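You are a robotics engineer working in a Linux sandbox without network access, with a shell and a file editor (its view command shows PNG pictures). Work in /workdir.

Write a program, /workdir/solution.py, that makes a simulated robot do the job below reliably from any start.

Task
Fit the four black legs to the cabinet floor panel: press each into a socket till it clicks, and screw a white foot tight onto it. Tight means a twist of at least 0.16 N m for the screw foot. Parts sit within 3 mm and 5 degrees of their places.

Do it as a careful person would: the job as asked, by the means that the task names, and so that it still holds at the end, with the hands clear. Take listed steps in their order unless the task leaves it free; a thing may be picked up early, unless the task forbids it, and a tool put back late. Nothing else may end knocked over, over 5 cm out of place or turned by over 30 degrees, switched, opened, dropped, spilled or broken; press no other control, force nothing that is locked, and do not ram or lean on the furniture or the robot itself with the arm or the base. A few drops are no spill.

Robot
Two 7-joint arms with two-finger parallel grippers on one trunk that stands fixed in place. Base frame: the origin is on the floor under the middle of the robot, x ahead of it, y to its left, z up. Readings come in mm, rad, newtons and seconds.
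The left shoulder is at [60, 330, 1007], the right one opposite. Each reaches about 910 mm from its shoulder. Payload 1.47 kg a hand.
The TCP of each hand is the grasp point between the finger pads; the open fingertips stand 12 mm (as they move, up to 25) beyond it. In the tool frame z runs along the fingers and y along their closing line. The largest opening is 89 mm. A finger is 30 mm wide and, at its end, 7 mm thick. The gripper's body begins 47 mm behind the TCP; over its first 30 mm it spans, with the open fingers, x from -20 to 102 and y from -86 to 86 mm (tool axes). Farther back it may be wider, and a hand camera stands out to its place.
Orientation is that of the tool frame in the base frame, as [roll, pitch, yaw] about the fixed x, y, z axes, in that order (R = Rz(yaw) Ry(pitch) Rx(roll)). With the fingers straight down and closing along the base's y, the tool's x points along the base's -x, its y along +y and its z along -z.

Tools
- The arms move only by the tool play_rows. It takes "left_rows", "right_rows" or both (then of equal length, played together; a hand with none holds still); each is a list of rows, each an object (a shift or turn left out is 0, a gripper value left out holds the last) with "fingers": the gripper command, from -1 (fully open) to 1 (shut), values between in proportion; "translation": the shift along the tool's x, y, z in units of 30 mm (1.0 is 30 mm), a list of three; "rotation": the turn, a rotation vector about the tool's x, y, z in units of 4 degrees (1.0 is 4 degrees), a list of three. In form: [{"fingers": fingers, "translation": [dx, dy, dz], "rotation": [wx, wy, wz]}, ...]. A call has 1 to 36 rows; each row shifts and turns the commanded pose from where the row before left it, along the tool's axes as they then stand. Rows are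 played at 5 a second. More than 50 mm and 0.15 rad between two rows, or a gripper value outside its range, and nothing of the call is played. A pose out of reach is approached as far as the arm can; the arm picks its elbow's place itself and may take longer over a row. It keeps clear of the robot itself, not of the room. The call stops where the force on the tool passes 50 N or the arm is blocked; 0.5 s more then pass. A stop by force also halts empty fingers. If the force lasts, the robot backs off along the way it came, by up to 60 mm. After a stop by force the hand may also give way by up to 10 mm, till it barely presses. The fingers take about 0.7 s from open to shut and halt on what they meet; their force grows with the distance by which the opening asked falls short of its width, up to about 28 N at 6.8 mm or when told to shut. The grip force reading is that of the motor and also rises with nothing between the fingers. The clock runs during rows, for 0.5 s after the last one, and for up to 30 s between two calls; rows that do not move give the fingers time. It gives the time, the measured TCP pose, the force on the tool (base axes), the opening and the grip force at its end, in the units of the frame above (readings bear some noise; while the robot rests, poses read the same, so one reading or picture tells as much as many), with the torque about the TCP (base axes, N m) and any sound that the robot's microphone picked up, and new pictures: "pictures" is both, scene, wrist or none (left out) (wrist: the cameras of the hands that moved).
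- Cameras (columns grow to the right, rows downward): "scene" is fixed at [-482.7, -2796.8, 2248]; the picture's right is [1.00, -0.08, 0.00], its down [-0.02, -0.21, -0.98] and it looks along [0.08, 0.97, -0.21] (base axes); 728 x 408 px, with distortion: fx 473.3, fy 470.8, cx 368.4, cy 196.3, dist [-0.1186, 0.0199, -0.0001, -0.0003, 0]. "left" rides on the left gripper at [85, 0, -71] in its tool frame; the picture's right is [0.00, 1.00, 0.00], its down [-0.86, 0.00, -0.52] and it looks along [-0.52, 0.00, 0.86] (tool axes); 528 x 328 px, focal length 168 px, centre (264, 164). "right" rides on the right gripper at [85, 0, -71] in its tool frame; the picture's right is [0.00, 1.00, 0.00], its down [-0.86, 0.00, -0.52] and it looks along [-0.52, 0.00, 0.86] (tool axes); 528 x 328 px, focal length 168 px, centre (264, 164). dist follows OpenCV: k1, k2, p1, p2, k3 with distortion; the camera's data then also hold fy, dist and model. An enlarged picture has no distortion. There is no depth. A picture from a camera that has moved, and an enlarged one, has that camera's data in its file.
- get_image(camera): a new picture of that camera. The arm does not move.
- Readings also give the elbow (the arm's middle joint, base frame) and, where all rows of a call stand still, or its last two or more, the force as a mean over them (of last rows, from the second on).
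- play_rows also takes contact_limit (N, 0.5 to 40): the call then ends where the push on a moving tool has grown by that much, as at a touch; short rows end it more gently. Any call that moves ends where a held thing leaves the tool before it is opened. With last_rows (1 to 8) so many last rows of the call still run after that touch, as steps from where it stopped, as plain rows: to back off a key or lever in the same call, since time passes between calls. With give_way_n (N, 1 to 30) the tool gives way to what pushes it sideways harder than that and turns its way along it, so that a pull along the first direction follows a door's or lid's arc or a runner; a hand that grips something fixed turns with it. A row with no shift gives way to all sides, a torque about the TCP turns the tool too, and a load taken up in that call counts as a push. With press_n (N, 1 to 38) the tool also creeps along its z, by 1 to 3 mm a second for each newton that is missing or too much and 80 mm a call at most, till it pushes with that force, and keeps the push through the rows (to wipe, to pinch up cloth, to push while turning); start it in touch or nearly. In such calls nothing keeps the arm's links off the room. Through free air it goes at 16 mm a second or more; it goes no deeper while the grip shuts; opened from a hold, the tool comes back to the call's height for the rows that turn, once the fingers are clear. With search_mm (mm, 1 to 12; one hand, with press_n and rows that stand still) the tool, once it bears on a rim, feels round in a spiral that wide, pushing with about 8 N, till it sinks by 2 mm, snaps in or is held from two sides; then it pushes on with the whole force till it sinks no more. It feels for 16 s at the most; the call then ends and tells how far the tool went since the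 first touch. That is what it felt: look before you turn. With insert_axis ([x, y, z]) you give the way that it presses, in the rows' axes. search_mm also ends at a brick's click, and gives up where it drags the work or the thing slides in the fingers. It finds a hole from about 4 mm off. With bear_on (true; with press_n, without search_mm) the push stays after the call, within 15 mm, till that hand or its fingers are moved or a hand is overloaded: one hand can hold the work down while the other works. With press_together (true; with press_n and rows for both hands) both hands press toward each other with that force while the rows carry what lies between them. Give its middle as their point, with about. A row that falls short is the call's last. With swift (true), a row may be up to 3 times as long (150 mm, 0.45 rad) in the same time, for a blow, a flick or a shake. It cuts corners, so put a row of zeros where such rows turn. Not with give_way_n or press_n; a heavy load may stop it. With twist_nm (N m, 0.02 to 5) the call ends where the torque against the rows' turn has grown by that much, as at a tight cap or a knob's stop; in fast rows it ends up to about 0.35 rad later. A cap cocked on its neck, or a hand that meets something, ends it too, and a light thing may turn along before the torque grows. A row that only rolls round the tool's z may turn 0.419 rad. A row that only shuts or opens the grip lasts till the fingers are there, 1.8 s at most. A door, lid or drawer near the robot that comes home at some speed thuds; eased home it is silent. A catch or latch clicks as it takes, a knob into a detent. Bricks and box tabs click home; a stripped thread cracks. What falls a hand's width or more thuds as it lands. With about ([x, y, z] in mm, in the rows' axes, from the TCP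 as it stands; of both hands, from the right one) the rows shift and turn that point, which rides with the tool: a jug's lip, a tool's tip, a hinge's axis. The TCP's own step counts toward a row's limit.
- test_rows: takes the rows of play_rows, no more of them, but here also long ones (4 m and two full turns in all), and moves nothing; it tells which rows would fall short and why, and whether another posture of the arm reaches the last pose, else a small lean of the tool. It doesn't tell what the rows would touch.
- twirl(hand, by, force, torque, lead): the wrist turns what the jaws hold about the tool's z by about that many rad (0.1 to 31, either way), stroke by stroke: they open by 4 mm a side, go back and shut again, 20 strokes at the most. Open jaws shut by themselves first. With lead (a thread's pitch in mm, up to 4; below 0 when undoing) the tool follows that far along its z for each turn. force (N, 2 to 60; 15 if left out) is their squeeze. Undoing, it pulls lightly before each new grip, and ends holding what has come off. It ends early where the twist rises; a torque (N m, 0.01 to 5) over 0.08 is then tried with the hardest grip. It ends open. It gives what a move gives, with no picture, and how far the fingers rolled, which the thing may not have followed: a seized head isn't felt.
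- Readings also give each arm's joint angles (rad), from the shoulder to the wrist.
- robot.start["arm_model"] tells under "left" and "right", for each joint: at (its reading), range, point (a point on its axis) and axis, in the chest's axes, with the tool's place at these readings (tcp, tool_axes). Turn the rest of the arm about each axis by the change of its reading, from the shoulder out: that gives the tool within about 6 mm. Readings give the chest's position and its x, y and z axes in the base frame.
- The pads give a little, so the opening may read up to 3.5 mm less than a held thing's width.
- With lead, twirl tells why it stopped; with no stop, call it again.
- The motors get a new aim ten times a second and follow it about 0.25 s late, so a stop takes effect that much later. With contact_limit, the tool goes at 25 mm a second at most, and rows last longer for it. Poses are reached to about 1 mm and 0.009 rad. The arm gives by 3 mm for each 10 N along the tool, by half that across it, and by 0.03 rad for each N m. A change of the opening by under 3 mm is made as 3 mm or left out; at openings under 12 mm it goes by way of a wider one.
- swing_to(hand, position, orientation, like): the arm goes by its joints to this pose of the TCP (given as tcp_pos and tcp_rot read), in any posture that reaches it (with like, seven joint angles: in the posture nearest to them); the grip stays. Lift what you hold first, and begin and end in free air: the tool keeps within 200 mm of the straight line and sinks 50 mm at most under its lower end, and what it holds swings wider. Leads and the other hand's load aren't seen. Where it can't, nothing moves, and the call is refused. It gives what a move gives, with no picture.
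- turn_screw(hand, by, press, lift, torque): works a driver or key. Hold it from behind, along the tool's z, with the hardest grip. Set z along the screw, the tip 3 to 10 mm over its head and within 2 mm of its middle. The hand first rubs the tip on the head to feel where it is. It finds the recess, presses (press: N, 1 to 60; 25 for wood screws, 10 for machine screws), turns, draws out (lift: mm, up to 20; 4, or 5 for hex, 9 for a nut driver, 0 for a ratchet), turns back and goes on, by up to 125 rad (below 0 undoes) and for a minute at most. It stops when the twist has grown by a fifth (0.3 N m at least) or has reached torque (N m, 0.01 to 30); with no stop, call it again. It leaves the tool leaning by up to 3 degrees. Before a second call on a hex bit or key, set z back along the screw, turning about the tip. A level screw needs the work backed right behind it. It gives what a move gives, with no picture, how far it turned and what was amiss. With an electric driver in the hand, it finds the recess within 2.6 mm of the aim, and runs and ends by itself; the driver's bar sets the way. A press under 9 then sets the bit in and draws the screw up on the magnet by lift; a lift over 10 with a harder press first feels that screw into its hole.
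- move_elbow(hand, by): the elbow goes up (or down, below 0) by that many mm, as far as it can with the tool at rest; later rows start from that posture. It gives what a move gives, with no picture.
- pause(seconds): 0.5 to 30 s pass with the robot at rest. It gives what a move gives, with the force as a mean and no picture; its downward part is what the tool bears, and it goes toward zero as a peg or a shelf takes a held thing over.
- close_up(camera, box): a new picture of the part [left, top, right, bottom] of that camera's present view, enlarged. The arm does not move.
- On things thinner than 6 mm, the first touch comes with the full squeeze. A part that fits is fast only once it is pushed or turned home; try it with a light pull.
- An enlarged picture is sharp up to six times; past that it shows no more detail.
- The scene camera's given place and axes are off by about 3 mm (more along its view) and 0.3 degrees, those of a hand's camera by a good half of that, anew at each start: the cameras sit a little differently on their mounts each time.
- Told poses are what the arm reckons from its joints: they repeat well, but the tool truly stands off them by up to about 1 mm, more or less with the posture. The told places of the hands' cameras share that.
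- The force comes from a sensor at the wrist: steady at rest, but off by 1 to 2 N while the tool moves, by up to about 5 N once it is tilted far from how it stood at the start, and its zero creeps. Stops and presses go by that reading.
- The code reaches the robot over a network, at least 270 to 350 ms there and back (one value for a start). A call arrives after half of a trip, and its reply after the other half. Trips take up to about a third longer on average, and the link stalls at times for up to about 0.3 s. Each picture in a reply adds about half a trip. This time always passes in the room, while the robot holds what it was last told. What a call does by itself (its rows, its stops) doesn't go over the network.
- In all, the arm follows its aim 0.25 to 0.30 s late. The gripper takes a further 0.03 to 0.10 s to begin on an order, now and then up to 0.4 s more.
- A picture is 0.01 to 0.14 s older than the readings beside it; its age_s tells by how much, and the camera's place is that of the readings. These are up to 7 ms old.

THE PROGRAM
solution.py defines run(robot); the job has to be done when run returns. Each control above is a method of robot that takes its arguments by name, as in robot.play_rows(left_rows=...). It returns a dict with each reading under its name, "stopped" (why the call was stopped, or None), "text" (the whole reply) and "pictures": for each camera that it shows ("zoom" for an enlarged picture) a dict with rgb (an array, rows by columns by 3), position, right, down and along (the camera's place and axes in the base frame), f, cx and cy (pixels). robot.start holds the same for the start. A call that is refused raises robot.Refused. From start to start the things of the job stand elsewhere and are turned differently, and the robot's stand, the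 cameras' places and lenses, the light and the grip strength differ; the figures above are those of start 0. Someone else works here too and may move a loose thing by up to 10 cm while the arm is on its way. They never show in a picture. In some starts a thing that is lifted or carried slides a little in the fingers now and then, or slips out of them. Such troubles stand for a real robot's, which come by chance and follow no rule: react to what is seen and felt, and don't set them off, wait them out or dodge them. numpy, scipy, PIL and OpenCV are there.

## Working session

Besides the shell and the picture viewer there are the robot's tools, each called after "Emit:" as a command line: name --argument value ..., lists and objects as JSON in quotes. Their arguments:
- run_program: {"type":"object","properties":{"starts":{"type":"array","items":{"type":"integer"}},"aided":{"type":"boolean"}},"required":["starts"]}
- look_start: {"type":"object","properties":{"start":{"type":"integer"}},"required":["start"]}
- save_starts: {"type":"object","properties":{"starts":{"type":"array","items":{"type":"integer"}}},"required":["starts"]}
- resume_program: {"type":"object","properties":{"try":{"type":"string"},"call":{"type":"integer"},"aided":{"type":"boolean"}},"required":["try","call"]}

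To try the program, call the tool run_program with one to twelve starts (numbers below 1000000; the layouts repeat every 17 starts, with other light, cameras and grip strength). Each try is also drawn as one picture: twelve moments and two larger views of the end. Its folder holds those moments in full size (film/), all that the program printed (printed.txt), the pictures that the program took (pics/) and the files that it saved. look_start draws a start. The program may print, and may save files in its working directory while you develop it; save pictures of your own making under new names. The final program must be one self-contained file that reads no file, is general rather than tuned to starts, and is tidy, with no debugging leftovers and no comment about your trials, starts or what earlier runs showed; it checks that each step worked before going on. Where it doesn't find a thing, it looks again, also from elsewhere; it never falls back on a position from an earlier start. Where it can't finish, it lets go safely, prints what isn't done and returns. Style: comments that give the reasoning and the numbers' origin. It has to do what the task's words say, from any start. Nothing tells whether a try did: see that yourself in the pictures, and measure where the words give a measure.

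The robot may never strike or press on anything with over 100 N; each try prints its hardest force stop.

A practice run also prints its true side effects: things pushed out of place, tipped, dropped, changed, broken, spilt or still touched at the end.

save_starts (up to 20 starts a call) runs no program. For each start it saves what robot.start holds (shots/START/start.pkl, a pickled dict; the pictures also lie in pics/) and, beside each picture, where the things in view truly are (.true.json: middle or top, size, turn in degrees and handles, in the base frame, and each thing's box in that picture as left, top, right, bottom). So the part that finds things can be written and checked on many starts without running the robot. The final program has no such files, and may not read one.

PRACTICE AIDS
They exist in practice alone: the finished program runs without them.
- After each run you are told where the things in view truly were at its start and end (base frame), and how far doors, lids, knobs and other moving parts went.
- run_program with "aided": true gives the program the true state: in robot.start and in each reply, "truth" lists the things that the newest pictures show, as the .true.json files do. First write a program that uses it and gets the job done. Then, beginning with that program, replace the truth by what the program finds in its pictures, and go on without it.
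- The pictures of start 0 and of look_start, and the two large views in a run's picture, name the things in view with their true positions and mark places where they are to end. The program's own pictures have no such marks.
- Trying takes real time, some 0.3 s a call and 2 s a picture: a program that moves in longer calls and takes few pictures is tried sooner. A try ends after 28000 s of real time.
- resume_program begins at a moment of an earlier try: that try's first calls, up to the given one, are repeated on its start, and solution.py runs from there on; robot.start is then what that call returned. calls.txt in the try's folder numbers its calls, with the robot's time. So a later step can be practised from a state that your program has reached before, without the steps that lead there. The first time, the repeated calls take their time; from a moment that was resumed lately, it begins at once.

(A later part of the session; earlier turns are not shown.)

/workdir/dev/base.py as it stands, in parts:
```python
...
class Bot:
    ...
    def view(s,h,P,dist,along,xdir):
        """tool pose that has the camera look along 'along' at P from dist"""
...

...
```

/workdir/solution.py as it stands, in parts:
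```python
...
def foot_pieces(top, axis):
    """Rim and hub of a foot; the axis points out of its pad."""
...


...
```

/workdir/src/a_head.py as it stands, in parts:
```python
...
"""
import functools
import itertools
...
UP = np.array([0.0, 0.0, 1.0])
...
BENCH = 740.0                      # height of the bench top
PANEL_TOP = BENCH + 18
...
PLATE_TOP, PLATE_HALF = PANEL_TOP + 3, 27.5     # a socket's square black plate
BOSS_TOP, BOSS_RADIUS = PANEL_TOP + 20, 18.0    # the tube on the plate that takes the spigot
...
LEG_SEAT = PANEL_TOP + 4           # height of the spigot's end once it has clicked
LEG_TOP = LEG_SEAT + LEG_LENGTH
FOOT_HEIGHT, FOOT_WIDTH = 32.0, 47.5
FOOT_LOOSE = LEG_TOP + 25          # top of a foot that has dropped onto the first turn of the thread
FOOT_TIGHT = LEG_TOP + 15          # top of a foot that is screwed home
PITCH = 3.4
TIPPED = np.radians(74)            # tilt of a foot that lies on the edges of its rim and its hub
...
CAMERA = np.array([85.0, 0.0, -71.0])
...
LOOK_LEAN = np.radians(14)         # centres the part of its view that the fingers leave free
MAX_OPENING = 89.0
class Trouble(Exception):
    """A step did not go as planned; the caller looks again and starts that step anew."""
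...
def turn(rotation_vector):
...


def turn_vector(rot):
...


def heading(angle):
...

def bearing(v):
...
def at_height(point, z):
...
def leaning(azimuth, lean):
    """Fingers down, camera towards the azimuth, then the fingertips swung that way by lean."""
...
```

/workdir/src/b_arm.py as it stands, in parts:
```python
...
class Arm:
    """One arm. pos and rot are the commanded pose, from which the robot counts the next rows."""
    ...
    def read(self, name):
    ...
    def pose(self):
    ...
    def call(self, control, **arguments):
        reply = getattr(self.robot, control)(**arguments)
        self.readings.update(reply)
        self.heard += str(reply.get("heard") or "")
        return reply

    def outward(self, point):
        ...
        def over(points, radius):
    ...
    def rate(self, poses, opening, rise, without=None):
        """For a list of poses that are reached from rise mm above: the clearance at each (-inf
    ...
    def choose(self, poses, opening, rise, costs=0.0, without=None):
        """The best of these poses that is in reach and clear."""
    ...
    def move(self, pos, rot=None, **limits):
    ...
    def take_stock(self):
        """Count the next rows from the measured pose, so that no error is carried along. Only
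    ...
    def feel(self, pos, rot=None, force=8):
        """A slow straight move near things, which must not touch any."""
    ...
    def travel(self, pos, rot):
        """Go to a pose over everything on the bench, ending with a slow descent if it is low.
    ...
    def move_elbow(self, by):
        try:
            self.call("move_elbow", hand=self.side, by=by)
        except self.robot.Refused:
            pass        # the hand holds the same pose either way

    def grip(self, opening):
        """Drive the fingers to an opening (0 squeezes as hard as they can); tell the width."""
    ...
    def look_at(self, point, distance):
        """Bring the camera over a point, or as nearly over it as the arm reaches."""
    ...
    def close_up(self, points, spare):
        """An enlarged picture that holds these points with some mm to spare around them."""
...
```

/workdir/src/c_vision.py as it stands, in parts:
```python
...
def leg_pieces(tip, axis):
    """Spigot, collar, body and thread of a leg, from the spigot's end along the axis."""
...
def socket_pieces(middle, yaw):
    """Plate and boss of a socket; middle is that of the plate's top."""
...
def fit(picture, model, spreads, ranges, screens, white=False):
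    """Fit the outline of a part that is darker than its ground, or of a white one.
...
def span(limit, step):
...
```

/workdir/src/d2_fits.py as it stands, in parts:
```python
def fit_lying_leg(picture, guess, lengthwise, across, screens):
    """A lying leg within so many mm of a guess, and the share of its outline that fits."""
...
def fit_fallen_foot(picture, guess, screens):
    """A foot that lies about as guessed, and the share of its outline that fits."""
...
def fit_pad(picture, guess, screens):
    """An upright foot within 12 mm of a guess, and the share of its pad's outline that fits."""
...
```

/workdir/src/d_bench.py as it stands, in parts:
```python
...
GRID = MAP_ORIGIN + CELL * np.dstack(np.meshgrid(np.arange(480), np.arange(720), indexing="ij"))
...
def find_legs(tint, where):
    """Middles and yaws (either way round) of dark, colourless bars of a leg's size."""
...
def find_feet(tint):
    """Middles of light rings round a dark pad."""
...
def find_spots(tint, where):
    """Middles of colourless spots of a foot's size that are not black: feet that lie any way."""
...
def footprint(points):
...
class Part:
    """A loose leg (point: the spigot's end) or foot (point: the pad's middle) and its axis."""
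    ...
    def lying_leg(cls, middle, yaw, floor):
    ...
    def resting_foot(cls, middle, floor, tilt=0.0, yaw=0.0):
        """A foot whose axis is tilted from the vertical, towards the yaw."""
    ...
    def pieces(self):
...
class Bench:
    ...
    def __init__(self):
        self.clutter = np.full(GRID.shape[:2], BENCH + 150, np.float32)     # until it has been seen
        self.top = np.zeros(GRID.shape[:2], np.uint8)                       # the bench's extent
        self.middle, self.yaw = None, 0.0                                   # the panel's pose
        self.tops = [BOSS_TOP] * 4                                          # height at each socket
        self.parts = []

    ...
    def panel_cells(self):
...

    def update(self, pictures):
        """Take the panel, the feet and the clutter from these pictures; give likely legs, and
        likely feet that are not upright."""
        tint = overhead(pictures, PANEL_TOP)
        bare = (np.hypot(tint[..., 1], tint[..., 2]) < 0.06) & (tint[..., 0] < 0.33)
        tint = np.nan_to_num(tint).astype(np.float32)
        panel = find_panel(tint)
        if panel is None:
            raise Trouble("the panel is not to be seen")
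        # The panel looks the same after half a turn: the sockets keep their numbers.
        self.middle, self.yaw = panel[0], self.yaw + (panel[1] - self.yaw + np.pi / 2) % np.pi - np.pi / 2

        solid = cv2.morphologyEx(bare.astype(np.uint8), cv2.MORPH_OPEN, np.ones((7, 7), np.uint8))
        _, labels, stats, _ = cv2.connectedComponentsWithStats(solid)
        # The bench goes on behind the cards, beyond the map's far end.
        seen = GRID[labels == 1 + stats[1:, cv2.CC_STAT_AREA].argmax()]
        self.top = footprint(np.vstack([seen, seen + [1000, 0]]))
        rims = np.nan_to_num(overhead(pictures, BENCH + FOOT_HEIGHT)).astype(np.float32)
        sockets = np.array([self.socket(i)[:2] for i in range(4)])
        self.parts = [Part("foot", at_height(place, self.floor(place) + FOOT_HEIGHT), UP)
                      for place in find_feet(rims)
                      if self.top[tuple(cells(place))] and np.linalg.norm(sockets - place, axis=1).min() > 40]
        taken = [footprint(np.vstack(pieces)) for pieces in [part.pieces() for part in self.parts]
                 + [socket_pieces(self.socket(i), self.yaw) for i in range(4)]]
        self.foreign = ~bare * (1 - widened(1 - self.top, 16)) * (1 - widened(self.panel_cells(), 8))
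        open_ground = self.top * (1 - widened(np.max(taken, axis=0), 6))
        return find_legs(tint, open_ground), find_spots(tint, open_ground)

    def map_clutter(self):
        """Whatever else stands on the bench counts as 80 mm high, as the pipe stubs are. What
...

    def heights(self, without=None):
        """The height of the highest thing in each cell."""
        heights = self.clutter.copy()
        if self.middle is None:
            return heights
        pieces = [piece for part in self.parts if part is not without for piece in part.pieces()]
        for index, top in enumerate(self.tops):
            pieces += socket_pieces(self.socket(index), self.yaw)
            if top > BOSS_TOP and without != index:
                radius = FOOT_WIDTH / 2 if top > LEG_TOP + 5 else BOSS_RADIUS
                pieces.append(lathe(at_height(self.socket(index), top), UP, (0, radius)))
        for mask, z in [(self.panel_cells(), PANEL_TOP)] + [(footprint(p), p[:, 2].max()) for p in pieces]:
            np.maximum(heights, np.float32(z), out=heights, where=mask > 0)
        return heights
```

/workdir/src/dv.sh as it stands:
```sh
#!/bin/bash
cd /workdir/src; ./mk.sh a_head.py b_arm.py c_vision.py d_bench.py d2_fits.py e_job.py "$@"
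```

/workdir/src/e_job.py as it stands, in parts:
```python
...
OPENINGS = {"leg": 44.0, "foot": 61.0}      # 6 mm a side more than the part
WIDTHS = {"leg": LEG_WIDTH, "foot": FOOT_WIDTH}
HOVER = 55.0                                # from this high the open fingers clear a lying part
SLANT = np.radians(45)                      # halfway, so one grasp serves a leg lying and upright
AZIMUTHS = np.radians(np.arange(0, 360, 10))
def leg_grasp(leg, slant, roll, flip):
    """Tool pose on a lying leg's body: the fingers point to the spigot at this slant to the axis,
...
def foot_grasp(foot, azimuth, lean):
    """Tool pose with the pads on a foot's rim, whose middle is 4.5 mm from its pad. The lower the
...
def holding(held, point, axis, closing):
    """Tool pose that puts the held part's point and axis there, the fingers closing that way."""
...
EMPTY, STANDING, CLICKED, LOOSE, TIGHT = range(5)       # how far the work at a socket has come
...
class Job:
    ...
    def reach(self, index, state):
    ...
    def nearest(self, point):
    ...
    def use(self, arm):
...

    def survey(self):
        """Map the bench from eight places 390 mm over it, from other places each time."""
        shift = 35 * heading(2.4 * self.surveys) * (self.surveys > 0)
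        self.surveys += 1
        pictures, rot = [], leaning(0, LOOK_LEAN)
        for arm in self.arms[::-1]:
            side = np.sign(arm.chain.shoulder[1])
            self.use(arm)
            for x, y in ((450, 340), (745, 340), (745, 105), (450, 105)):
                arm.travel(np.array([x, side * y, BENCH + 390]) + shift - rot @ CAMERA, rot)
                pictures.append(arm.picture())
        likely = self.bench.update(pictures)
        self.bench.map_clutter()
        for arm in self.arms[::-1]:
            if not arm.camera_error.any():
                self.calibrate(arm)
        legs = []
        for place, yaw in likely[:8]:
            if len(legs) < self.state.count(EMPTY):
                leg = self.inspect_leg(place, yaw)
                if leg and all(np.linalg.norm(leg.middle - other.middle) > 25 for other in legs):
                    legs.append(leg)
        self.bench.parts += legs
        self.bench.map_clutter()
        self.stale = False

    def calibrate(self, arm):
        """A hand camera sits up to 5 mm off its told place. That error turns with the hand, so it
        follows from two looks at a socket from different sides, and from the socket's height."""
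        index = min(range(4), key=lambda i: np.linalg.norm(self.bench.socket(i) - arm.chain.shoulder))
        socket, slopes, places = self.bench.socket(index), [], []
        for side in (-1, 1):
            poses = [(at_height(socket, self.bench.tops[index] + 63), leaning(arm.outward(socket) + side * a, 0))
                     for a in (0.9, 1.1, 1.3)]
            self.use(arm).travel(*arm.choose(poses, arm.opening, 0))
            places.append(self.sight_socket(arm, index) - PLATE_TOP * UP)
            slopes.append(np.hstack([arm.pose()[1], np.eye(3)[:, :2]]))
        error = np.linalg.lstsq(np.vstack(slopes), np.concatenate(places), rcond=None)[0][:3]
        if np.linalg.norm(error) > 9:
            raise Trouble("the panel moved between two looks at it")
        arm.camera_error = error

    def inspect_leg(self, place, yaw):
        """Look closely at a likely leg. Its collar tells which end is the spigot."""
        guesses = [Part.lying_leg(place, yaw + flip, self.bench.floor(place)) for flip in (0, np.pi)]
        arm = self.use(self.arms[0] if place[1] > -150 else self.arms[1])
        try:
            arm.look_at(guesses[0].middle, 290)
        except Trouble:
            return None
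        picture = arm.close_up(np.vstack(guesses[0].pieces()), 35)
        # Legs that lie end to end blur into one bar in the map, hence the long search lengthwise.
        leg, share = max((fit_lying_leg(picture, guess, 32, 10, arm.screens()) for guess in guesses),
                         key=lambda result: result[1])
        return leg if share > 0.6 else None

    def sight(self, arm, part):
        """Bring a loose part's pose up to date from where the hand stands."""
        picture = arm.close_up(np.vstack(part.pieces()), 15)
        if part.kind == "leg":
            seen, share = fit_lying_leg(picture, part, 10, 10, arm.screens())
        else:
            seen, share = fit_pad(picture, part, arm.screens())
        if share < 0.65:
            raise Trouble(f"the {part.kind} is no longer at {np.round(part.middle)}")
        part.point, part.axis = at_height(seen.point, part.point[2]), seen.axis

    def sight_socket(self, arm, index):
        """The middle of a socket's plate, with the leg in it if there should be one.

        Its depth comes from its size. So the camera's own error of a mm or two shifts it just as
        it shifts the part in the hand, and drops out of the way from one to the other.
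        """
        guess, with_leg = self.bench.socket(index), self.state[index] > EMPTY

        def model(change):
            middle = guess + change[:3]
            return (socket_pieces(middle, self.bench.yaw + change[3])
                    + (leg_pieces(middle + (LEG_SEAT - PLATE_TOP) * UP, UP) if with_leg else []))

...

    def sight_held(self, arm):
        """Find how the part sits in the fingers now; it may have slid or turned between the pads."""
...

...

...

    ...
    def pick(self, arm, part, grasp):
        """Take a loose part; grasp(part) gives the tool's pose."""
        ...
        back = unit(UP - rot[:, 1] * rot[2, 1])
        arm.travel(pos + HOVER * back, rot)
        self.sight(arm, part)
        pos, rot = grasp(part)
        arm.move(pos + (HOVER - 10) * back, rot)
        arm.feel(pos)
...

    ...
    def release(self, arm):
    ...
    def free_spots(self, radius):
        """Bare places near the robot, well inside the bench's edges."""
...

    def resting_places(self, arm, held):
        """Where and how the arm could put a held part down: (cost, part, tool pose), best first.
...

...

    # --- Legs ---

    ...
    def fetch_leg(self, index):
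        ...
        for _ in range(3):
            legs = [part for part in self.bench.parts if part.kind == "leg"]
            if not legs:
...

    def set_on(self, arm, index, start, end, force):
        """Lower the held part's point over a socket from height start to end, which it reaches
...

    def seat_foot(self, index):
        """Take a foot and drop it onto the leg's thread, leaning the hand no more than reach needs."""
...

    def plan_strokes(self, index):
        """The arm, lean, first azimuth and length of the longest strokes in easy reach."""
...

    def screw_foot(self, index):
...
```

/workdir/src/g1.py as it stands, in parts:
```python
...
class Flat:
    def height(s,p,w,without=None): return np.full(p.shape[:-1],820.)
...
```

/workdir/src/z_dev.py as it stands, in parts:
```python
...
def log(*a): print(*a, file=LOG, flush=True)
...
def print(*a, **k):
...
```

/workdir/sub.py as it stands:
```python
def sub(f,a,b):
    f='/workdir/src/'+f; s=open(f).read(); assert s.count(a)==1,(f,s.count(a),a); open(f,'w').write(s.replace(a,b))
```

```bash
cd /workdir; python3 - <<'E'
from sub import sub
import re
s=open('src/e_job.py').read()
def between(a,b,new):
    global s
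    i=s.index(a); j=s.index(b,i); s=s[:i]+new+s[j:]

between('    def survey(self):','    def calibrate(','''    def survey(self, index):
        """Map the bench from eight places 390 mm over it, from other places each time, and find
        the parts that are still needed. index is the socket that is being worked on."""
        shift = 35 * heading(2.4 * self.surveys) * (self.surveys > 0)
        self.surveys += 1
        pictures, rot = [], leaning(0, LOOK_LEAN)
        for arm in self.arms[::-1]:
            side = np.sign(arm.chain.shoulder[1])
            self.use(arm)
            for x, y in ((450, 340), (745, 340), (745, 105), (450, 105)):
                arm.travel(np.array([x, side * y, BENCH + 390]) + shift - rot @ CAMERA, rot)
                pictures.append(arm.picture())
        bars, spots = self.bench.update(pictures)
        self.bench.map_clutter()
        for arm in self.arms[::-1]:
            if not arm.camera_error.any():
                self.calibrate(arm)
        if self.surveys > 1:
            self.review(index)
        self.find("leg", self.state.count(EMPTY), self.inspect_leg, bars)
        self.find("foot", sum(state < LOOSE for state in self.state), self.inspect_foot, spots)
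        self.bench.map_clutter()
        self.stale = False

    def find(self, kind, needed, inspect, guesses):
        """Look at the likeliest guesses in reach until enough parts of a kind are known."""
        near = [guess for guess in guesses
                if np.linalg.norm(self.nearest(guess.middle)[0].chain.shoulder - guess.middle) < 880]
        for guess in near[:12]:
            known = self.bench.loose(kind)
            part = inspect(guess) if len(known) < needed else None
            if part and all(np.linalg.norm(part.middle - other.middle) > 25 for other in known):
                self.bench.parts.append(part)

''')
between('    def inspect_leg(','    def sight(self, arm, part)','''    def view(self, guess, distance):
        """An enlarged picture of a part's place from above, or None, and what may hide it."""
        arm = self.use(self.arms[0] if guess.middle[1] > -150 else self.arms[1])
        try:
            arm.look_at(guess.middle, distance)
        except Trouble:
            return None, []
        return arm.close_up(np.vstack(guess.pieces()), 35), arm.screens() + self.bench.fittings()

    def inspect_leg(self, guess):
        """The leg that lies near a guess, if any. Its collar tells which end is the spigot."""
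        picture, screens = self.view(guess, 290)
        if picture is None:
            return None
        guesses = [self.bench.lying_leg(guess.middle, bearing(guess.axis) + flip) for flip in (0, np.pi)]
        # Legs that lie end to end blur into one bar in the map, hence the long search lengthwise.
        leg, share = max((fit_lying_leg(picture, guess, 32, 10, screens) for guess in guesses),
                         key=lambda result: result[1])
        return leg if share > 0.6 else None

    def inspect_foot(self, guess):
        """The foot near a guess, if any: upright, upturned or tipped over any way."""
        picture, screens = self.view(guess, 250)
        if picture is None:
            return None
        place, floor = guess.middle[:2], self.bench.floor(guess.middle)
        foot, share = fit_pad(picture, Part.resting_foot(place, floor), screens)
        if share < 0.65:
            guesses = [Part.resting_foot(place, floor, np.pi)]
            guesses += [Part.resting_foot(place, floor, TIPPED, yaw) for yaw in AZIMUTHS[::3]]
            foot, share = max((fit_fallen_foot(picture, guess, screens) for guess in guesses),
                              key=lambda result: result[1])
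        # Unless it plainly leans on something, the surface gives its height better than a picture.
        gap = np.vstack(foot.pieces())[:, 2].min() - self.bench.floor(foot.middle)
        foot.point = foot.point - UP * gap * (abs(gap) < 4)
        return foot if share > 0.6 else None

    def review(self, index):
        """After a mishap, see what a socket holds: a part may have dropped into its place, or
        have come off it again."""
        with_foot = self.state[index] >= CLICKED
        self.reach(index, LOOSE if with_foot else STANDING)
        socket = self.bench.socket(index)
        arm = self.use(self.nearest(socket)[0])
        poses = [(at_height(socket, self.bench.tops[index] + 50), leaning(arm.outward(socket), lean))
                 for lean in np.radians([0, 10, 20, 30])]
        arm.travel(*arm.choose(poses, arm.opening, 0))
        if not with_foot:
            shares = [self.fit_socket(arm, index, with_leg)[1] for with_leg in (False, True)]
            self.reach(index, STANDING if shares[1] > max(0.8, shares[0] - 0.1) else EMPTY)
            return
        foot = self.sight_seated_foot(arm, index, FOOT_LOOSE)
        if foot is None or foot.point[2] > FOOT_LOOSE + 3:
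            self.reach(index, CLICKED)
        if foot is not None and self.state[index] == CLICKED:
            # It sits on the end of the thread without having found it, and has to come off.
            self.bench.parts.append(foot)
            self.pick(*self.foot_grasps(foot)[0][1:])
            self.put_down(next(arm for arm in self.arms if arm.held))

''')
between('    def sight_socket(','    def sight_held(','''    def fit_socket(self, arm, index, with_leg):
        """How far a socket is off its place in the map (x, y, z, yaw), and the share that fits."""
        def model(change):
            middle = self.bench.socket(index) + change[:3]
            return (socket_pieces(middle, self.bench.yaw + change[3])
                    + (leg_pieces(middle + (LEG_SEAT - PLATE_TOP) * UP, UP) if with_leg else []))

        return fit(arm.close_up(np.vstack(model(np.zeros(4))), 15), model, [10, 10, 2, 0.1],
                   [span(12, 1.5), span(12, 1.5), span(3, 1.5), span(0.12, 0.06)], arm.screens())

    def sight_socket(self, arm, index):
        """The middle of a socket's plate; the panel's pose is brought up to date with it.

        Its depth comes from its size. So the camera's own error of a mm or two shifts it just as
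        it shifts the part in the hand, and drops out of the way from one to the other.
        """
        change, share = self.fit_socket(arm, index, self.state[index] > EMPTY)
        plate = self.bench.socket(index) + change[:3]
        if share < 0.55:
            raise Trouble(f"the socket is no longer at {np.round(self.bench.socket(index))}")
        self.bench.yaw += change[3]
        self.bench.middle = self.bench.middle + (plate - self.bench.socket(index))[:2]
        return plate

    def sight_seated_foot(self, arm, index, top):
        """The foot on a leg, if there is one with its top within 9 mm of that height."""
        guess = Part("foot", at_height(self.bench.socket(index), top), UP)
        foot, share = fit_pad(arm.close_up(np.vstack(guess.pieces()), 15), guess, arm.screens())
        return foot if share > 0.65 else None

''')
s=s.replace('''        arm.travel(pos + HOVER * back, rot)
        self.sight(arm, part)
''','''        arm.travel(pos + HOVER * back, rot)
        if part.kind == "leg" or part.upright:      # a fallen foot has only just been looked at
            self.sight(arm, part)
''')
between('    def resting_places(','    # --- Legs ---','''    def resting_place(self, arm):
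        """Where the held part can be put down, and the tool's pose for that.

        A leg is laid so that it can be taken at a slant. A foot is stood up if the wrist allows,
        else laid so that it can be next time; from 103 degrees it falls onto its side by itself.
        """
        held, places = arm.held, list(itertools.product(self.free_spots(70), AZIMUTHS[::3]))
        for tilt in [None] if held.kind == "leg" else [0, TIPPED, np.radians(103)]:
            if held.kind == "leg":
                parts = [Part.lying_leg(spot, yaw, BENCH) for spot, yaw in places]
                next_grasps = [leg_grasp(leg, SLANT, 0, 1) for leg in parts]
            else:
                parts = [Part.resting_foot(spot[:2], BENCH, tilt, yaw) for spot, yaw in places]
                next_grasps = [foot_grasp(foot, yaw, -tilt / 3) for foot, (_, yaw) in zip(parts, places)]
            poses = [holding(held, part.point, part.axis, heading(yaw + side * np.pi / 2))
                     for side in (-1, 1) for part, (_, yaw) in zip(parts, places)]
            if poses:
                gap, cost = arm.rate(poses, OPENINGS[held.kind], HOVER)
                next_gap, next_cost = np.tile(arm.rate(next_grasps, OPENINGS[held.kind], HOVER), 2)
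                if gap.max() >= 0:
                    best = np.where(gap >= 0, cost + np.where(next_gap >= 0, next_cost, 100), np.inf).argmin()
                    return parts[best % len(parts)], poses[best]
        raise Trouble(f"there is no room to put the {held.kind} down")

    def put_down(self, arm):
        """Lower the held part till it touches, as it may sit in the fingers otherwise than thought."""
        part, (pos, rot) = self.resting_place(arm)
        arm.travel(pos + 40 * UP, rot)
        arm.move(pos - 8 * UP, step=3, contact_limit=4)
        self.release(arm)
        self.bench.parts.append(part)
        return part

''')
s=s.replace('legs = [part for part in self.bench.parts if part.kind == "leg"]','legs = self.bench.loose("leg")')
between('    def seat_foot(','    def plan_strokes(','''    def foot_grasps(self, foot):
        """Ways to take a foot however it lies, as (cost, arm, foot, grasp), the best first. The
        more squarely the fingers face its pad, the less the wrist has to turn to stand it up."""
        tipped = abs(foot.axis[2]) < 0.8
        grasps = [functools.partial(foot_grasp, azimuth=azimuth, lean=lean)
                  for azimuth in (bearing(foot.axis) + np.array([0, np.pi]) if tipped else AZIMUTHS)
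                  for lean in np.radians(np.arange(-40, 51, 5))]
        poses, options = [grasp(foot) for grasp in grasps], []
        askew = np.arccos(np.clip([-rot[:, 2] @ foot.axis for _, rot in poses], -1, 1))
        for arm in self.arms:
            gap, cost = arm.rate(poses, OPENINGS["foot"], HOVER + 15, without=foot)
            cost += 10 * askew - np.minimum(gap, 0)
            options += [(cost[i], arm, foot, grasps[i]) for i in np.flatnonzero(gap > -20)]
        if not options:
            raise Trouble("a fallen foot cannot be reached")
        return sorted(options, key=lambda option: option[0])

    def stand_up(self, foot):
        """Set a fallen foot upright on the bench; from its pad that takes two turns."""
        for _ in range(3):
            _, arm, _, grasp = self.foot_grasps(foot)[0]
            self.pick(arm, foot, grasp)
            guess = self.put_down(arm)
            foot = self.inspect_foot(guess)
            if foot is None:
                raise Trouble("the foot has rolled away")
            self.bench.parts[-1] = foot
            if foot.upright:
                return
        raise Trouble("the foot does not stand up")

    def seat_foot(self, index):
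        """Take a foot and drop it onto the leg's thread, leaning the hand no more than reach needs."""
        feet = self.bench.loose("foot")
        if feet and not any(foot.upright for foot in feet):
            self.stand_up(feet[self.surveys % len(feet)])
        seated, options = Part("foot", at_height(self.bench.socket(index), FOOT_LOOSE), UP), []
        for arm, lean in itertools.product(self.arms, np.radians([0, 10, 20, 30, 40])):
            grasps = [functools.partial(foot_grasp, azimuth=azimuth, lean=lean) for azimuth in AZIMUTHS]
            gap, strain = arm.rate([grasp(seated) for grasp in grasps], OPENINGS["foot"], 35, without=index)
            if gap.max() < 0:
                continue
            for foot in (foot for foot in self.bench.loose("foot") if foot.upright):
                room, cost = arm.rate([grasp(foot) for grasp in grasps], OPENINGS["foot"], HOVER + 15, without=foot)
                cost += strain[gap >= 0].min() + 3 * lean - np.minimum(room, 0)
                options += [(cost[i], arm, foot, grasps[i]) for i in np.flatnonzero(room > -20)]
        if not options:
            raise Trouble("no loose foot is to be seen within reach")
        _, arm, foot, grasp = min(options, key=lambda option: option[0])
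        self.pick(arm, foot, grasp)
        self.set_on(arm, index, LEG_TOP + FOOT_HEIGHT, FOOT_LOOSE, 6)
        self.release(arm)
        self.reach(index, LOOSE)

''')
open('src/e_job.py','w').write(s)
E
sed -n '/def screw_foot/,$p' src/e_job.py | head -5; sed -n '/def heights/,$p' src/d_bench.py | wc -l
```

```text
    def screw_foot(self, index):
        arm, lean, first, length = self.plan_strokes(index)
        self.use(arm).grip(OPENINGS["foot"])
        foot = Part("foot", at_height(self.bench.socket(index), FOOT_LOOSE - 3), UP)
        pos, rot = foot_grasp(foot, first - length / 2, lean)
15
```

```bash
cd /workdir; python3 - <<'E'
from sub import sub
s=open('src/e_job.py').read()
i=s.index('    def screw_foot(self, index):')
s=s[:i]+'''    def screw_foot(self, index):
        """Turn the foot down stroke by stroke, tighten it, and see that it is home."""
        arm, lean, first, length = self.plan_strokes(index)
        self.use(arm).grip(OPENINGS["foot"])
        middle = first - length / 2
        above = foot_grasp(Part("foot", at_height(self.bench.socket(index), FOOT_LOOSE + 44), UP), middle, lean)
        arm.travel(*above)
        foot = self.sight_seated_foot(arm, index, FOOT_LOOSE - 3)
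        if foot is None:
            raise Trouble("the foot is no longer on its leg")
        arm.feel(*foot_grasp(foot, middle, lean))

        def go_round(start, end):
            """Take the open fingers round the rim from one azimuth to another."""
            azimuths = np.linspace(start, end, 2 + int(abs(end - start) / 0.125))[1:]
            if arm.play([foot_grasp(foot, azimuth, lean) for azimuth in azimuths]):
                raise Trouble("the hand was stopped on its way round the foot")
            # Off the leg's axis by more than the arm gives, the hand would drag the panel round.
            if np.linalg.norm(arm.pose()[0] - arm.pos) > 1:
                arm.feel(arm.pos)

        def stroke(by, step, lead, twist):
            """Turn the foot clockwise in rows of this step, sinking by lead mm a turn, till the
            twist has grown by so many N m; tell how far it went and whether the twist stopped it."""
            if abs(arm.grip(0) - FOOT_WIDTH) > 3:
                raise Trouble("the fingers missed the foot's rim")
            pos, rot = arm.pos, arm.rot
            angles = np.linspace(0, by, 1 + int(np.ceil(by / step)))[1:]
            stopped = arm.play([(foot.point + turn(-a * UP) @ (pos - foot.point) - UP * lead * a / (2 * np.pi),
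                                 turn(-a * UP) @ rot) for a in angles], twist_nm=twist)
            arm.grip(OPENINGS["foot"])
            if stopped and "torque" not in stopped:
                raise Trouble(f"the hand was stopped in a stroke: {stopped}")
            return turn_vector(rot @ arm.rot.T)[2], bool(stopped)

        # The thread has three turns. Quick strokes run on for up to 0.35 rad after a stop, so they
        # end at the first sign of the seat. Slow ones then go to 0.3 N m, nearly twice what is
        # asked, for the leg turns in its socket and takes some of it; a fresh grip confirms it.
        azimuth, turned, seated, stops, step = middle, 0.0, False, 0, 0.04
        while stops < 2:
            if turned > 30:
                raise Trouble("the foot turns without getting tight")
            go_round(azimuth, first)
            if seated:
                went, stopped = stroke(min(length, 30 * step), step, 0, 0.3)
                stops += stopped
                step = step if stopped else min(1.5 * step, 0.125)      # the leg resists by speed
            else:
                went, seated = stroke(length, 0.125, PITCH, 0.1)
            turned, azimuth = turned + went, first - went
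            foot.point[2] = max(foot.point[2] - PITCH * went / (2 * np.pi), FOOT_TIGHT)
        arm.travel(arm.pose()[0] + 50 * UP, arm.rot)
        foot = self.sight_seated_foot(arm, index, FOOT_TIGHT + 3)
        if foot is None or foot.point[2] > FOOT_TIGHT + PITCH:
            raise Trouble("the foot has jammed before its seat")
        self.reach(index, TIGHT)

    # --- The whole ---

    def let_go(self):
        """Put down what is held, and open fingers that have lost or missed their part."""
        for arm in self.arms:
            arm.take_stock()
            if arm.held and arm.read("grip_width") > 15:
                self.put_down(arm)
            elif arm.opening < OPENINGS["leg"] - 2 or arm.held:
                arm.grip(OPENINGS["foot"])
                arm.held = None

    def advance(self, index, goal):
        """Work at a socket until it has reached a state; after each mishap, look the bench over."""
        steps = {EMPTY: self.stand_leg, STANDING: self.press_leg, CLICKED: self.seat_foot, LOOSE: self.screw_foot}
        mishaps = 0
        while self.state[index] < goal and mishaps < 6:
            try:
                if self.stale:
                    self.let_go()
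                    self.survey(index)
                steps[self.state[index]](index)
            except Trouble as trouble:
                print(f"Socket {index + 1}: {trouble}; looking again.")
                mishaps, self.stale = mishaps + 1, True

    def work(self):
        """The order is that of the instruction card: far legs, near legs, far feet, near feet."""
        for index in range(4):
            self.advance(index, CLICKED)
        for index in range(4):
            if self.state[index] == CLICKED:
                self.advance(index, TIGHT)

    def finish(self):
        """Leave the hands empty and clear, and say what is not done."""
        for step in [self.let_go] + [functools.partial(self.park, arm) for arm in self.arms]:
            try:
                step()
            except Trouble as trouble:
                print(f"While clearing the hands: {trouble}.")
        wanting = {EMPTY: "has no leg", STANDING: "has a leg that has not clicked",
                   CLICKED: "has a leg without a foot", LOOSE: "has a foot that is not tight"}
        for index, state in enumerate(self.state):
            if state < TIGHT:
                print(f"Not done: socket {index + 1} {wanting[state]}.")
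        if min(self.state) == TIGHT:
            print("Done: four legs have clicked, and four feet are tight.")


def run(robot):
    job = Job(robot)
    job.work()
    job.finish()
'''
open('src/e_job.py','w').write(s)

sub('b_arm.py','''        reply = getattr(self.robot, control)(**arguments)
''','''        try:
            reply = getattr(self.robot, control)(**arguments)
        except self.robot.Refused as refusal:
            raise Trouble(f"{control} was refused: {refusal}") from refusal
''')
sub('b_arm.py','''        try:
            self.call("move_elbow", hand=self.side, by=by)
        except self.robot.Refused:
            pass        # the hand holds the same pose either way''','''        with contextlib.suppress(Trouble):      # the hand holds the same pose either way
            self.call("move_elbow", hand=self.side, by=by)''')
sub('a_head.py','import functools','import contextlib\nimport functools')
s=open('src/d_bench.py').read()
i=s.index('    def heights(self, without=None):')
s=s[:i]+'''    def fittings(self, without=None):
        """Convex pieces of the sockets, and of what stands in all but the one of this index."""
        pieces = []
        for index, top in enumerate(self.tops):
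            plate = self.socket(index)
            pieces += socket_pieces(plate, self.yaw)
            if top > BOSS_TOP and without != index:
                pieces += leg_pieces(at_height(plate, LEG_SEAT + 1), UP)
            if top >= FOOT_TIGHT and without != index:
                pieces += foot_pieces(at_height(plate, top), UP)
        return pieces

    def heights(self, without=None):
        """The height of the highest thing in each cell, leaving out a loose part or a socket's."""
        heights = self.clutter.copy()
        if self.middle is None:
            return heights
        pieces = self.fittings(without) + [p for part in self.parts if part is not without for p in part.pieces()]
        for mask, z in [(self.panel_cells(), PANEL_TOP)] + [(footprint(p), p[:, 2].max()) for p in pieces]:
            np.maximum(heights, np.float32(z), out=heights, where=mask > 0)
        return heights
'''
open('src/d_bench.py','w').write(s)
sub('d_bench.py','''    def update(self, pictures):''','''    def loose(self, kind):
        return [part for part in self.parts if part.kind == kind]

    def lying_leg(self, middle, yaw):
        return Part.lying_leg(middle, yaw, self.floor(middle))

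    def update(self, pictures):''')
sub('d_bench.py','''        return find_legs(tint, open_ground), find_spots(tint, open_ground)''','''        return ([self.lying_leg(place, yaw) for place, yaw in find_legs(tint, open_ground)],
                [Part.resting_foot(place, self.floor(place)) for place in find_spots(tint, open_ground)])''')
sub('d_bench.py','''        self.top = np.zeros(GRID.shape[:2], np.uint8)                       # the bench's extent
''','''        self.top = np.zeros(GRID.shape[:2], np.uint8)                       # the bench's extent
        self.foreign = self.top                                             # neither bench nor panel
''')
sub('d_bench.py','''        self.parts = [Part("foot", at_height(place, self.floor(place) + FOOT_HEIGHT), UP)
                      for place in find_feet(rims)''','''        self.parts = [Part.resting_foot(place, self.floor(place)) for place in find_feet(rims)''')
E
cat > src/z_slip.py <<'E'

# ---- injected slips (test only) ----
RNG = np.random.default_rng(); SLIPS = {"leg": SLIP_LEG, "foot": SLIP_FOOT}
_play0 = Arm.play
def play(self, path, **k):
    if self.held and len(path) > 3 and "contact_limit" not in k and SLIPS[self.held.kind] > 0 and RNG.random() < .6:
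        SLIPS[self.held.kind] -= 1; kind = self.held.kind; oc = self.call; state = {}
        def c(control, **a):
            rows = a[self.side + "_rows"]
            if state: return {"stopped": "injected", "text": ""}
            i = int(RNG.integers(len(rows))); del rows[i + 4:]; state[0] = 1
            rows[i]["fingers"] = 1 - 2 * (WIDTHS[kind] + 5) / MAX_OPENING
            return oc(control, **a)
        self.call = c
        try: _play0(self, path, **k)
        finally: del self.call
        self.grip(0); self.take_stock(); self.call("pause", seconds=1.5)
        log("INJECTED", kind, self.pos)
        return "injected slip"
    return _play0(self, path, **k)
Arm.play = play
_sv = Job.survey
def survey(self, index):
    _sv(self, index); T = {}
    for arm in self.arms:
        pass
    log("      FOUND", self.state, "; ".join(f"{p.kind} {p.middle} t{np.degrees(np.arccos(p.axis[2])):.0f}" for p in self.bench.parts))
    if self.surveys > 1:
        seen = {}
        for t in ALL.values():
            if t["name"] in ("cabinet leg", "screw foot") and t["centre"][2] < 800: seen[tuple(t["centre"])] = t
        odd = [t for t in seen.values() if not any(np.linalg.norm(p.middle - t["centre"]) < 6 for p in self.bench.parts) or t["tilt"] not in (0, 93) or t["centre"][2] > 757]
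        log("      ODD", "; ".join(f"{t['name'][-4:]} {t['centre']} t{t['tilt']} y{t['yaw']}" for t in odd))
Job.survey = survey
ALL = {}; NS = [0]
_pic = Arm.picture
def picture(self):
    p = _pic(self)
    if NS[0] % 8 == 0: ALL.clear(); PICS.append([])
    NS[0] += 1; PICS[-1].append({**p.__dict__, "rgb": p.rgb.astype("u1")})
    for t in self.readings.get("truth") or []: ALL[tuple(np.round(np.array(t["centre"]) / 3))] = t
    if NS[0] % 8 == 0: pickle.dump(dict(pics=PICS[-1], truth=list(ALL.values())), open(f"survey{NS[0] // 8}.pkl", "wb"))
    return p
PICS = []
Arm.picture = picture
E
echo "SLIP_LEG, SLIP_FOOT = 4, 4" > src/x2.py; src/dv.sh z_dev.py x2.py z_slip.py; python3 -m pyflakes solution.py 2>&1 | head
```

```text
python3.13: No module named pyflakes
```

Emit:
run_program --starts '[10,11,12]' --aided true

```text
start 10: the program ran to its end; ended at 3321 s after 1229 calls; force stops 0; side effects: none; picture: runs/028_start10/film.png
truly, at the start (base frame, mm): cabinet leg middle [541.0, 192.0, 757.0], turned 34.0 degrees; cabinet leg middle [780.0, 119.0, 757.0], turned 8.0 degrees; cabinet leg middle [650.0, 175.0, 757.0], turned 23.0 degrees; cabinet leg middle [815.0, 254.0, 757.0], turned 145.0 degrees; screw foot middle [404.0, -327.0, 756.0], turned 57.0 degrees; screw foot middle [601.0, -394.0, 756.0], turned 34.0 degrees; screw foot middle [581.0, -290.0, 756.0], turned 12.0 degrees; screw foot middle [496.0, -285.0, 756.0], turned -64.0 degrees; blue pipe stub middle [580.0, 395.0, 780.0], turned -90.0 degrees; cabinet floor panel middle [645.0, -85.0, 759.0], turned -90.0 degrees; blue pipe stub middle [580.0, 345.0, 780.0], turned -90.0 degrees; red pipe stub middle [630.0, 395.0, 780.0], turned -90.0 degrees; red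 pipe stub middle [630.0, 345.0, 780.0], turned -90.0 degrees; blue pipe stub middle [580.0, 295.0, 780.0], turned -90.0 degrees; pipe block middle [605.0, 345.0, 752.0], turned -90.0 degrees
truly, at the end (base frame, mm): cabinet leg middle [706.0, 28.0, 809.0], turned 71.0 degrees; cabinet leg middle [582.0, -192.0, 809.0], turned -172.0 degrees; cabinet leg middle [706.0, -192.0, 809.0], turned 152.0 degrees; cabinet leg middle [582.0, 28.0, 809.0], turned 0.0 degrees; screw foot middle [706.0, 28.0, 855.0], turned 56.0 degrees; screw foot middle [605.0, -721.0, 25.0], turned 16.0 degrees; screw foot middle [706.0, -192.0, 855.0], turned -36.0 degrees; screw foot middle [582.0, 28.0, 855.0], turned 91.0 degrees; blue pipe stub middle [580.0, 395.0, 780.0], turned -90.0 degrees; blue pipe stub middle [580.0, 345.0, 780.0], turned -90.0 degrees; red pipe stub middle [630.0, 395.0, 780.0], turned -90.0 degrees; blue pipe stub middle [580.0, 295.0, 780.0], turned -90.0 degrees; red pipe stub middle [630.0, 345.0, 780.0], turned -90.0 degrees; pipe block middle [605.0, 345.0, 752.0], turned -90.0 degrees
Socket 1: the left arm was stopped near [565.  22. 825.]: injected slip; looking again.
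Socket 1: the left arm was stopped near [694. -19. 865.]: stopped in row 9 (left hand): the held thing left the tool; the commanded pose is now the measured one; looking again.
Socket 1: the right arm was stopped near [528. 189. 802.]: injected slip; looking again.
Socket 1: the left arm was stopped near [624. -18. 826.]: injected slip; looking again.
Socket 1: the left arm was stopped near [ 648. -212.  850.]: injected slip; looking again.
Socket 2: the leg is no longer at [440. 160. 757.]; looking again.
Socket 4: the right arm was stopped near [436.  36. 811.]: stopped in row 30 (right hand): the held thing left the tool; the commanded pose is now the measured one; looking again.
Socket 1: the right arm was stopped near [ 710. -195.  914.]: injected slip; looking again.
Socket 3: the right arm was stopped near [ 570. -212.  913.]: injected slip; looking again.
Socket 3: the fingers closed to 50.8 mm on the foot; looking again.
Socket 3: the fingers closed to 50.8 mm on the foot; looking again.
Socket 3: no loose foot is to be seen within reach; looking again.
Socket 3: the fingers closed to 50.8 mm on the foot; looking again.
Socket 3: the right arm was stopped near [ 528. -191.  877.]: injected slip; looking again.
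Socket 4: the right arm was stopped near [470. 166. 813.]: injected slip; looking again.
Not done: socket 3 has a leg without a foot.
calls 1229 cpu 153

start 11: the program ran to its end; ended at 505 s after 188 calls; force stops 0; side effects: wj leg0 is still touched; picture: runs/028_start11/film.png
truly, at the start (base frame, mm): cabinet leg middle [444.0, 107.0, 757.0], turned -171.0 degrees; cabinet leg middle [439.0, 322.0, 757.0], turned -28.0 degrees; cabinet leg middle [624.0, 200.0, 757.0], turned 35.0 degrees; cabinet leg middle [498.0, 197.0, 757.0], turned 129.0 degrees; screw foot middle [751.0, -228.0, 756.0], turned 90.0 degrees; screw foot middle [659.0, -278.0, 756.0], turned 87.0 degrees; screw foot middle [558.0, -259.0, 756.0], turned 125.0 degrees; screw foot middle [837.0, -288.0, 756.0], turned -84.0 degrees; blue pipe stub middle [580.0, 345.0, 780.0], turned -90.0 degrees; red pipe stub middle [630.0, 345.0, 780.0], turned -90.0 degrees; cabinet floor panel middle [645.0, -35.0, 759.0], turned -90.0 degrees; blue pipe stub middle [580.0, 395.0, 780.0], turned -90.0 degrees; red pipe stub middle [630.0, 395.0, 780.0], turned -90.0 degrees; pipe block middle [605.0, 395.0, 752.0], turned -90.0 degrees; blue pipe stub middle [580.0, 445.0, 780.0], turned -90.0 degrees; pressure gauge middle [700.0, 355.0, 757.0], turned -90.0 degrees
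truly, at the end (base frame, mm): cabinet leg middle [382.0, 522.0, 1056.0], turned 173.0 degrees; cabinet leg middle [439.0, 322.0, 757.0], turned -28.0 degrees; cabinet leg middle [624.0, 200.0, 757.0], turned 35.0 degrees; cabinet leg middle [640.0, -161.0, 775.0], turned -34.0 degrees; screw foot middle [751.0, -228.0, 756.0], turned 90.0 degrees; screw foot middle [659.0, -278.0, 756.0], turned 87.0 degrees; screw foot middle [558.0, -259.0, 756.0], turned 125.0 degrees; screw foot middle [837.0, -288.0, 756.0], turned -84.0 degrees; blue pipe stub middle [580.0, 445.0, 780.0], turned -90.0 degrees; blue pipe stub middle [580.0, 395.0, 780.0], turned -90.0 degrees; red pipe stub middle [630.0, 445.0, 780.0], turned -90.0 degrees; blue pipe stub middle [580.0, 345.0, 780.0], turned -90.0 degrees; red pipe stub middle [630.0, 395.0, 780.0], turned -90.0 degrees; pipe block middle [605.0, 395.0, 752.0], turned -90.0 degrees; red pipe stub middle [630.0, 345.0, 780.0], turned -90.0 degrees
Socket 1: the right arm was stopped near [656. -44. 841.]: injected slip; looking again.
Socket 1: the left arm was stopped near [686. -84. 994.]: injected slip; looking again.
Socket 1: the left arm was stopped near [552. -24. 828.]: injected slip; looking again.
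Socket 1: the socket is no longer at [ 709. -146.  761.]; looking again.
Socket 1: there is no room to put the leg down; looking again.
Socket 1: there is no room to put the leg down; looking again.
Socket 2: there is no room to put the leg down; looking again.
Socket 2: there is no room to put the leg down; looking again.
Socket 2: there is no room to put the leg down; looking again.
Socket 2: there is no room to put the leg down; looking again.
Socket 2: there is no room to put the leg down; looking again.
Socket 2: there is no room to put the leg down; looking again.
Socket 3: there is no room to put the leg down; looking again.
Socket 3: there is no room to put the leg down; looking again.
Socket 3: there is no room to put the leg down; looking again.
Socket 3: there is no room to put the leg down; looking again.
Socket 3: there is no room to put the leg down; looking again.
Socket 3: there is no room to put the leg down; looking again.
Socket 4: there is no room to put the leg down; looking again.
Socket 4: there is no room to put the leg down; looking again.
Socket 4: there is no room to put the leg down; looking again.
Socket 4: there is no room to put the leg down; looking again.
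Socket 4: there is no room to put the leg down; looking again.
Socket 4: there is no room to put the leg down; looking again.
While clearing the hands: there is no room to put the leg down.
Not done: socket 1 has no leg.
Not done: socket 2 has no leg.
Not done: socket 3 has no leg.
Not done: socket 4 has no leg.
calls 188 cpu 23

start 12: the program ran to its end; ended at 2206 s after 880 calls; force stops 0; side effects: none; picture: runs/028_start12/film.png
truly, at the start (base frame, mm): cabinet leg middle [539.0, 258.0, 757.0], turned -59.0 degrees; cabinet leg middle [825.0, 217.0, 757.0], turned -141.0 degrees; cabinet leg middle [638.0, 222.0, 757.0], turned -121.0 degrees; cabinet leg middle [407.0, 75.0, 757.0], turned -66.0 degrees; screw foot middle [568.0, -239.0, 756.0], turned -136.0 degrees; screw foot middle [437.0, -118.0, 756.0], turned 97.0 degrees; screw foot middle [695.0, -243.0, 756.0], turned -107.0 degrees; screw foot middle [724.0, -324.0, 756.0], turned 52.0 degrees; blue pipe stub middle [580.0, 345.0, 780.0], turned -90.0 degrees; red pipe stub middle [630.0, 345.0, 780.0], turned -90.0 degrees; blue pipe stub middle [580.0, 395.0, 780.0], turned -90.0 degrees; red pipe stub middle [630.0, 395.0, 780.0], turned -90.0 degrees; pipe block middle [605.0, 395.0, 752.0], turned -90.0 degrees; blue pipe stub middle [580.0, 445.0, 780.0], turned -90.0 degrees; red pipe stub middle [630.0, 445.0, 780.0], turned -90.0 degrees; pressure gauge middle [700.0, 355.0, 757.0], turned -90.0 degrees
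truly, at the end (base frame, mm): cabinet leg middle [539.0, 258.0, 757.0], turned -59.0 degrees; cabinet leg middle [797.0, -31.0, 757.0], turned -4.0 degrees; cabinet leg middle [631.0, 139.0, 767.0], turned 57.0 degrees; cabinet leg middle [407.0, 75.0, 757.0], turned -66.0 degrees; screw foot middle [568.0, -239.0, 756.0], turned -136.0 degrees; screw foot middle [437.0, -118.0, 756.0], turned 97.0 degrees; screw foot middle [695.0, -243.0, 756.0], turned -107.0 degrees; screw foot middle [724.0, -324.0, 756.0], turned 52.0 degrees; blue pipe stub middle [580.0, 445.0, 780.0], turned -90.0 degrees; blue pipe stub middle [580.0, 395.0, 780.0], turned -90.0 degrees; red pipe stub middle [630.0, 445.0, 780.0], turned -90.0 degrees; blue pipe stub middle [580.0, 345.0, 780.0], turned -90.0 degrees; red pipe stub middle [630.0, 395.0, 780.0], turned -90.0 degrees; pipe block middle [605.0, 395.0, 752.0], turned -90.0 degrees; red pipe stub middle [630.0, 345.0, 780.0], turned -90.0 degrees
Socket 1: the left arm was stopped near [730. -56. 849.]: injected slip; looking again.
Socket 1: the left arm was stopped near [634.  66. 838.]: injected slip; looking again.
Socket 1: the fingers closed to 35.5 mm on the leg; looking again.
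Socket 1: the fingers closed to 35.5 mm on the leg; looking again.
Socket 1: the fingers closed to 35.5 mm on the leg; looking again.
Socket 1: the fingers closed to 35.9 mm on the leg; looking again.
Socket 2: the fingers closed to 35.9 mm on the leg; looking again.
Socket 2: the leg is no longer at [631. 141. 761.]; looking again.
Socket 2: the fingers closed to 35.5 mm on the leg; looking again.
Socket 2: the fingers closed to 35.9 mm on the leg; looking again.
Socket 2: the leg is no longer at [632. 141. 761.]; looking again.
Socket 2: the leg is no longer at [632. 141. 761.]; looking again.
Socket 3: the leg is no longer at [632. 141. 761.]; looking again.
Socket 3: the leg is no longer at [632. 141. 761.]; looking again.
Socket 3: the leg is no longer at [632. 141. 761.]; looking again.
Socket 3: the leg is no longer at [632. 141. 761.]; looking again.
Socket 3: the fingers closed to 35.5 mm on the leg; looking again.
Socket 3: the fingers closed to 36.5 mm on the leg; looking again.
Socket 4: the fingers closed to 35.9 mm on the leg; looking again.
Socket 4: the leg is no longer at [633. 140. 761.]; looking again.
Socket 4: the leg is no longer at [633. 140. 761.]; looking again.
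Socket 4: the fingers closed to 36.5 mm on the leg; looking again.
Socket 4: the fingers closed to 36.5 mm on the leg; looking again.
Socket 4: the leg is no longer at [633. 139. 761.]; looking again.
Not done: socket 1 has no leg.
Not done: socket 2 has no leg.
Not done: socket 3 has no leg.
Not done: socket 4 has no leg.
calls 880 cpu 120
```

```bash
cd /workdir; ls src; for s in 10 11 12; do echo "== $s"; grep -h "ODD\|INJECTED\|held thing left the tool; the commanded pose is now the measured one; look" runs/028_start$s/log.txt | cut -c1-170 | uniq | head -24; done
```

```text
a_head.py
b_arm.py
c_vision.py
d2_fits.py
d_bench.py
dv.sh
e_job.py
g1.py
mk.sh
x1.py
x2.py
z_audit.py
z_dev.py
z_max.py
z_res.py
z_slip.py
== 10
INJECTED leg [565.3  21.9 825.3]
      ODD 
PRINT Socket 1: the left arm was stopped near [694. -19. 865.]: stopped in row 9 (left hand): the held thing left the tool; the commanded pose is now the measured one; lo
      ODD 
INJECTED leg [527.8 188.8 801.5]
      ODD 
INJECTED leg [624.  -18.  826.1]
      ODD  leg [837.0, 220.0, 757.0] t93 y-111.0
INJECTED leg [ 647.9 -211.9  850. ]
      ODD 
PRINT Socket 4: the right arm was stopped near [436.  36. 811.]: stopped in row 30 (right hand): the held thing left the tool; the commanded pose is now the measured one;
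      ODD 
INJECTED foot [ 710.2 -194.9  913.7]
      ODD foot [605.0, -721.0, 25.0] t75 y16.0
INJECTED foot [ 570.  -211.8  912.6]
      ODD foot [605.0, -721.0, 25.0] t75 y16.0; foot [530.0, -255.0, 765.0] t153 y-7.0
      ODD foot [605.0, -721.0, 25.0] t75 y16.0; foot [530.0, -252.0, 766.0] t151 y-7.0
      ODD foot [605.0, -721.0, 25.0] t75 y16.0; foot [530.0, -250.0, 766.0] t148 y-7.0
      ODD foot [605.0, -721.0, 25.0] t75 y16.0; foot [524.0, -244.0, 766.0] t148 y-14.0
INJECTED foot [ 528.3 -191.4  876.7]
      ODD foot [605.0, -721.0, 25.0] t75 y16.0; foot [343.0, -166.0, 756.0] t180 y-118.0
INJECTED foot [470.2 166.5 813.2]
      ODD 
== 11
INJECTED leg [655.9 -44.5 840.8]
      ODD  leg [701.0, -104.0, 777.0] t89 y132.0
INJECTED leg [686.1 -84.  993.6]
      ODD  leg [574.0, 10.0, 775.0] t93 y-48.0;  leg [640.0, -161.0, 775.0] t93 y-34.0
INJECTED leg [552.5 -23.8 828.4]
      ODD  leg [553.0, 1.0, 775.0] t93 y-47.0;  leg [640.0, -161.0, 775.0] t93 y-34.0
== 12
INJECTED leg [730.2 -56.1 849.2]
      ODD 
INJECTED leg [634.2  66.  838.5]
      ODD  leg [628.0, 143.0, 767.0] t73 y76.0
      ODD  leg [628.0, 143.0, 767.0] t73 y73.0
      ODD  leg [629.0, 143.0, 767.0] t73 y72.0
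      ODD  leg [629.0, 142.0, 767.0] t73 y71.0
      ODD  leg [629.0, 142.0, 767.0] t73 y69.0
      ODD  leg [629.0, 141.0, 767.0] t73 y66.0
      ODD  leg [630.0, 141.0, 767.0] t73 y64.0
      ODD  leg [630.0, 141.0, 767.0] t73 y65.0
      ODD  leg [631.0, 141.0, 767.0] t73 y63.0
      ODD  leg [631.0, 140.0, 767.0] t73 y62.0
      ODD  leg [631.0, 140.0, 767.0] t73 y64.0
      ODD  leg [631.0, 139.0, 767.0] t73 y57.0
```

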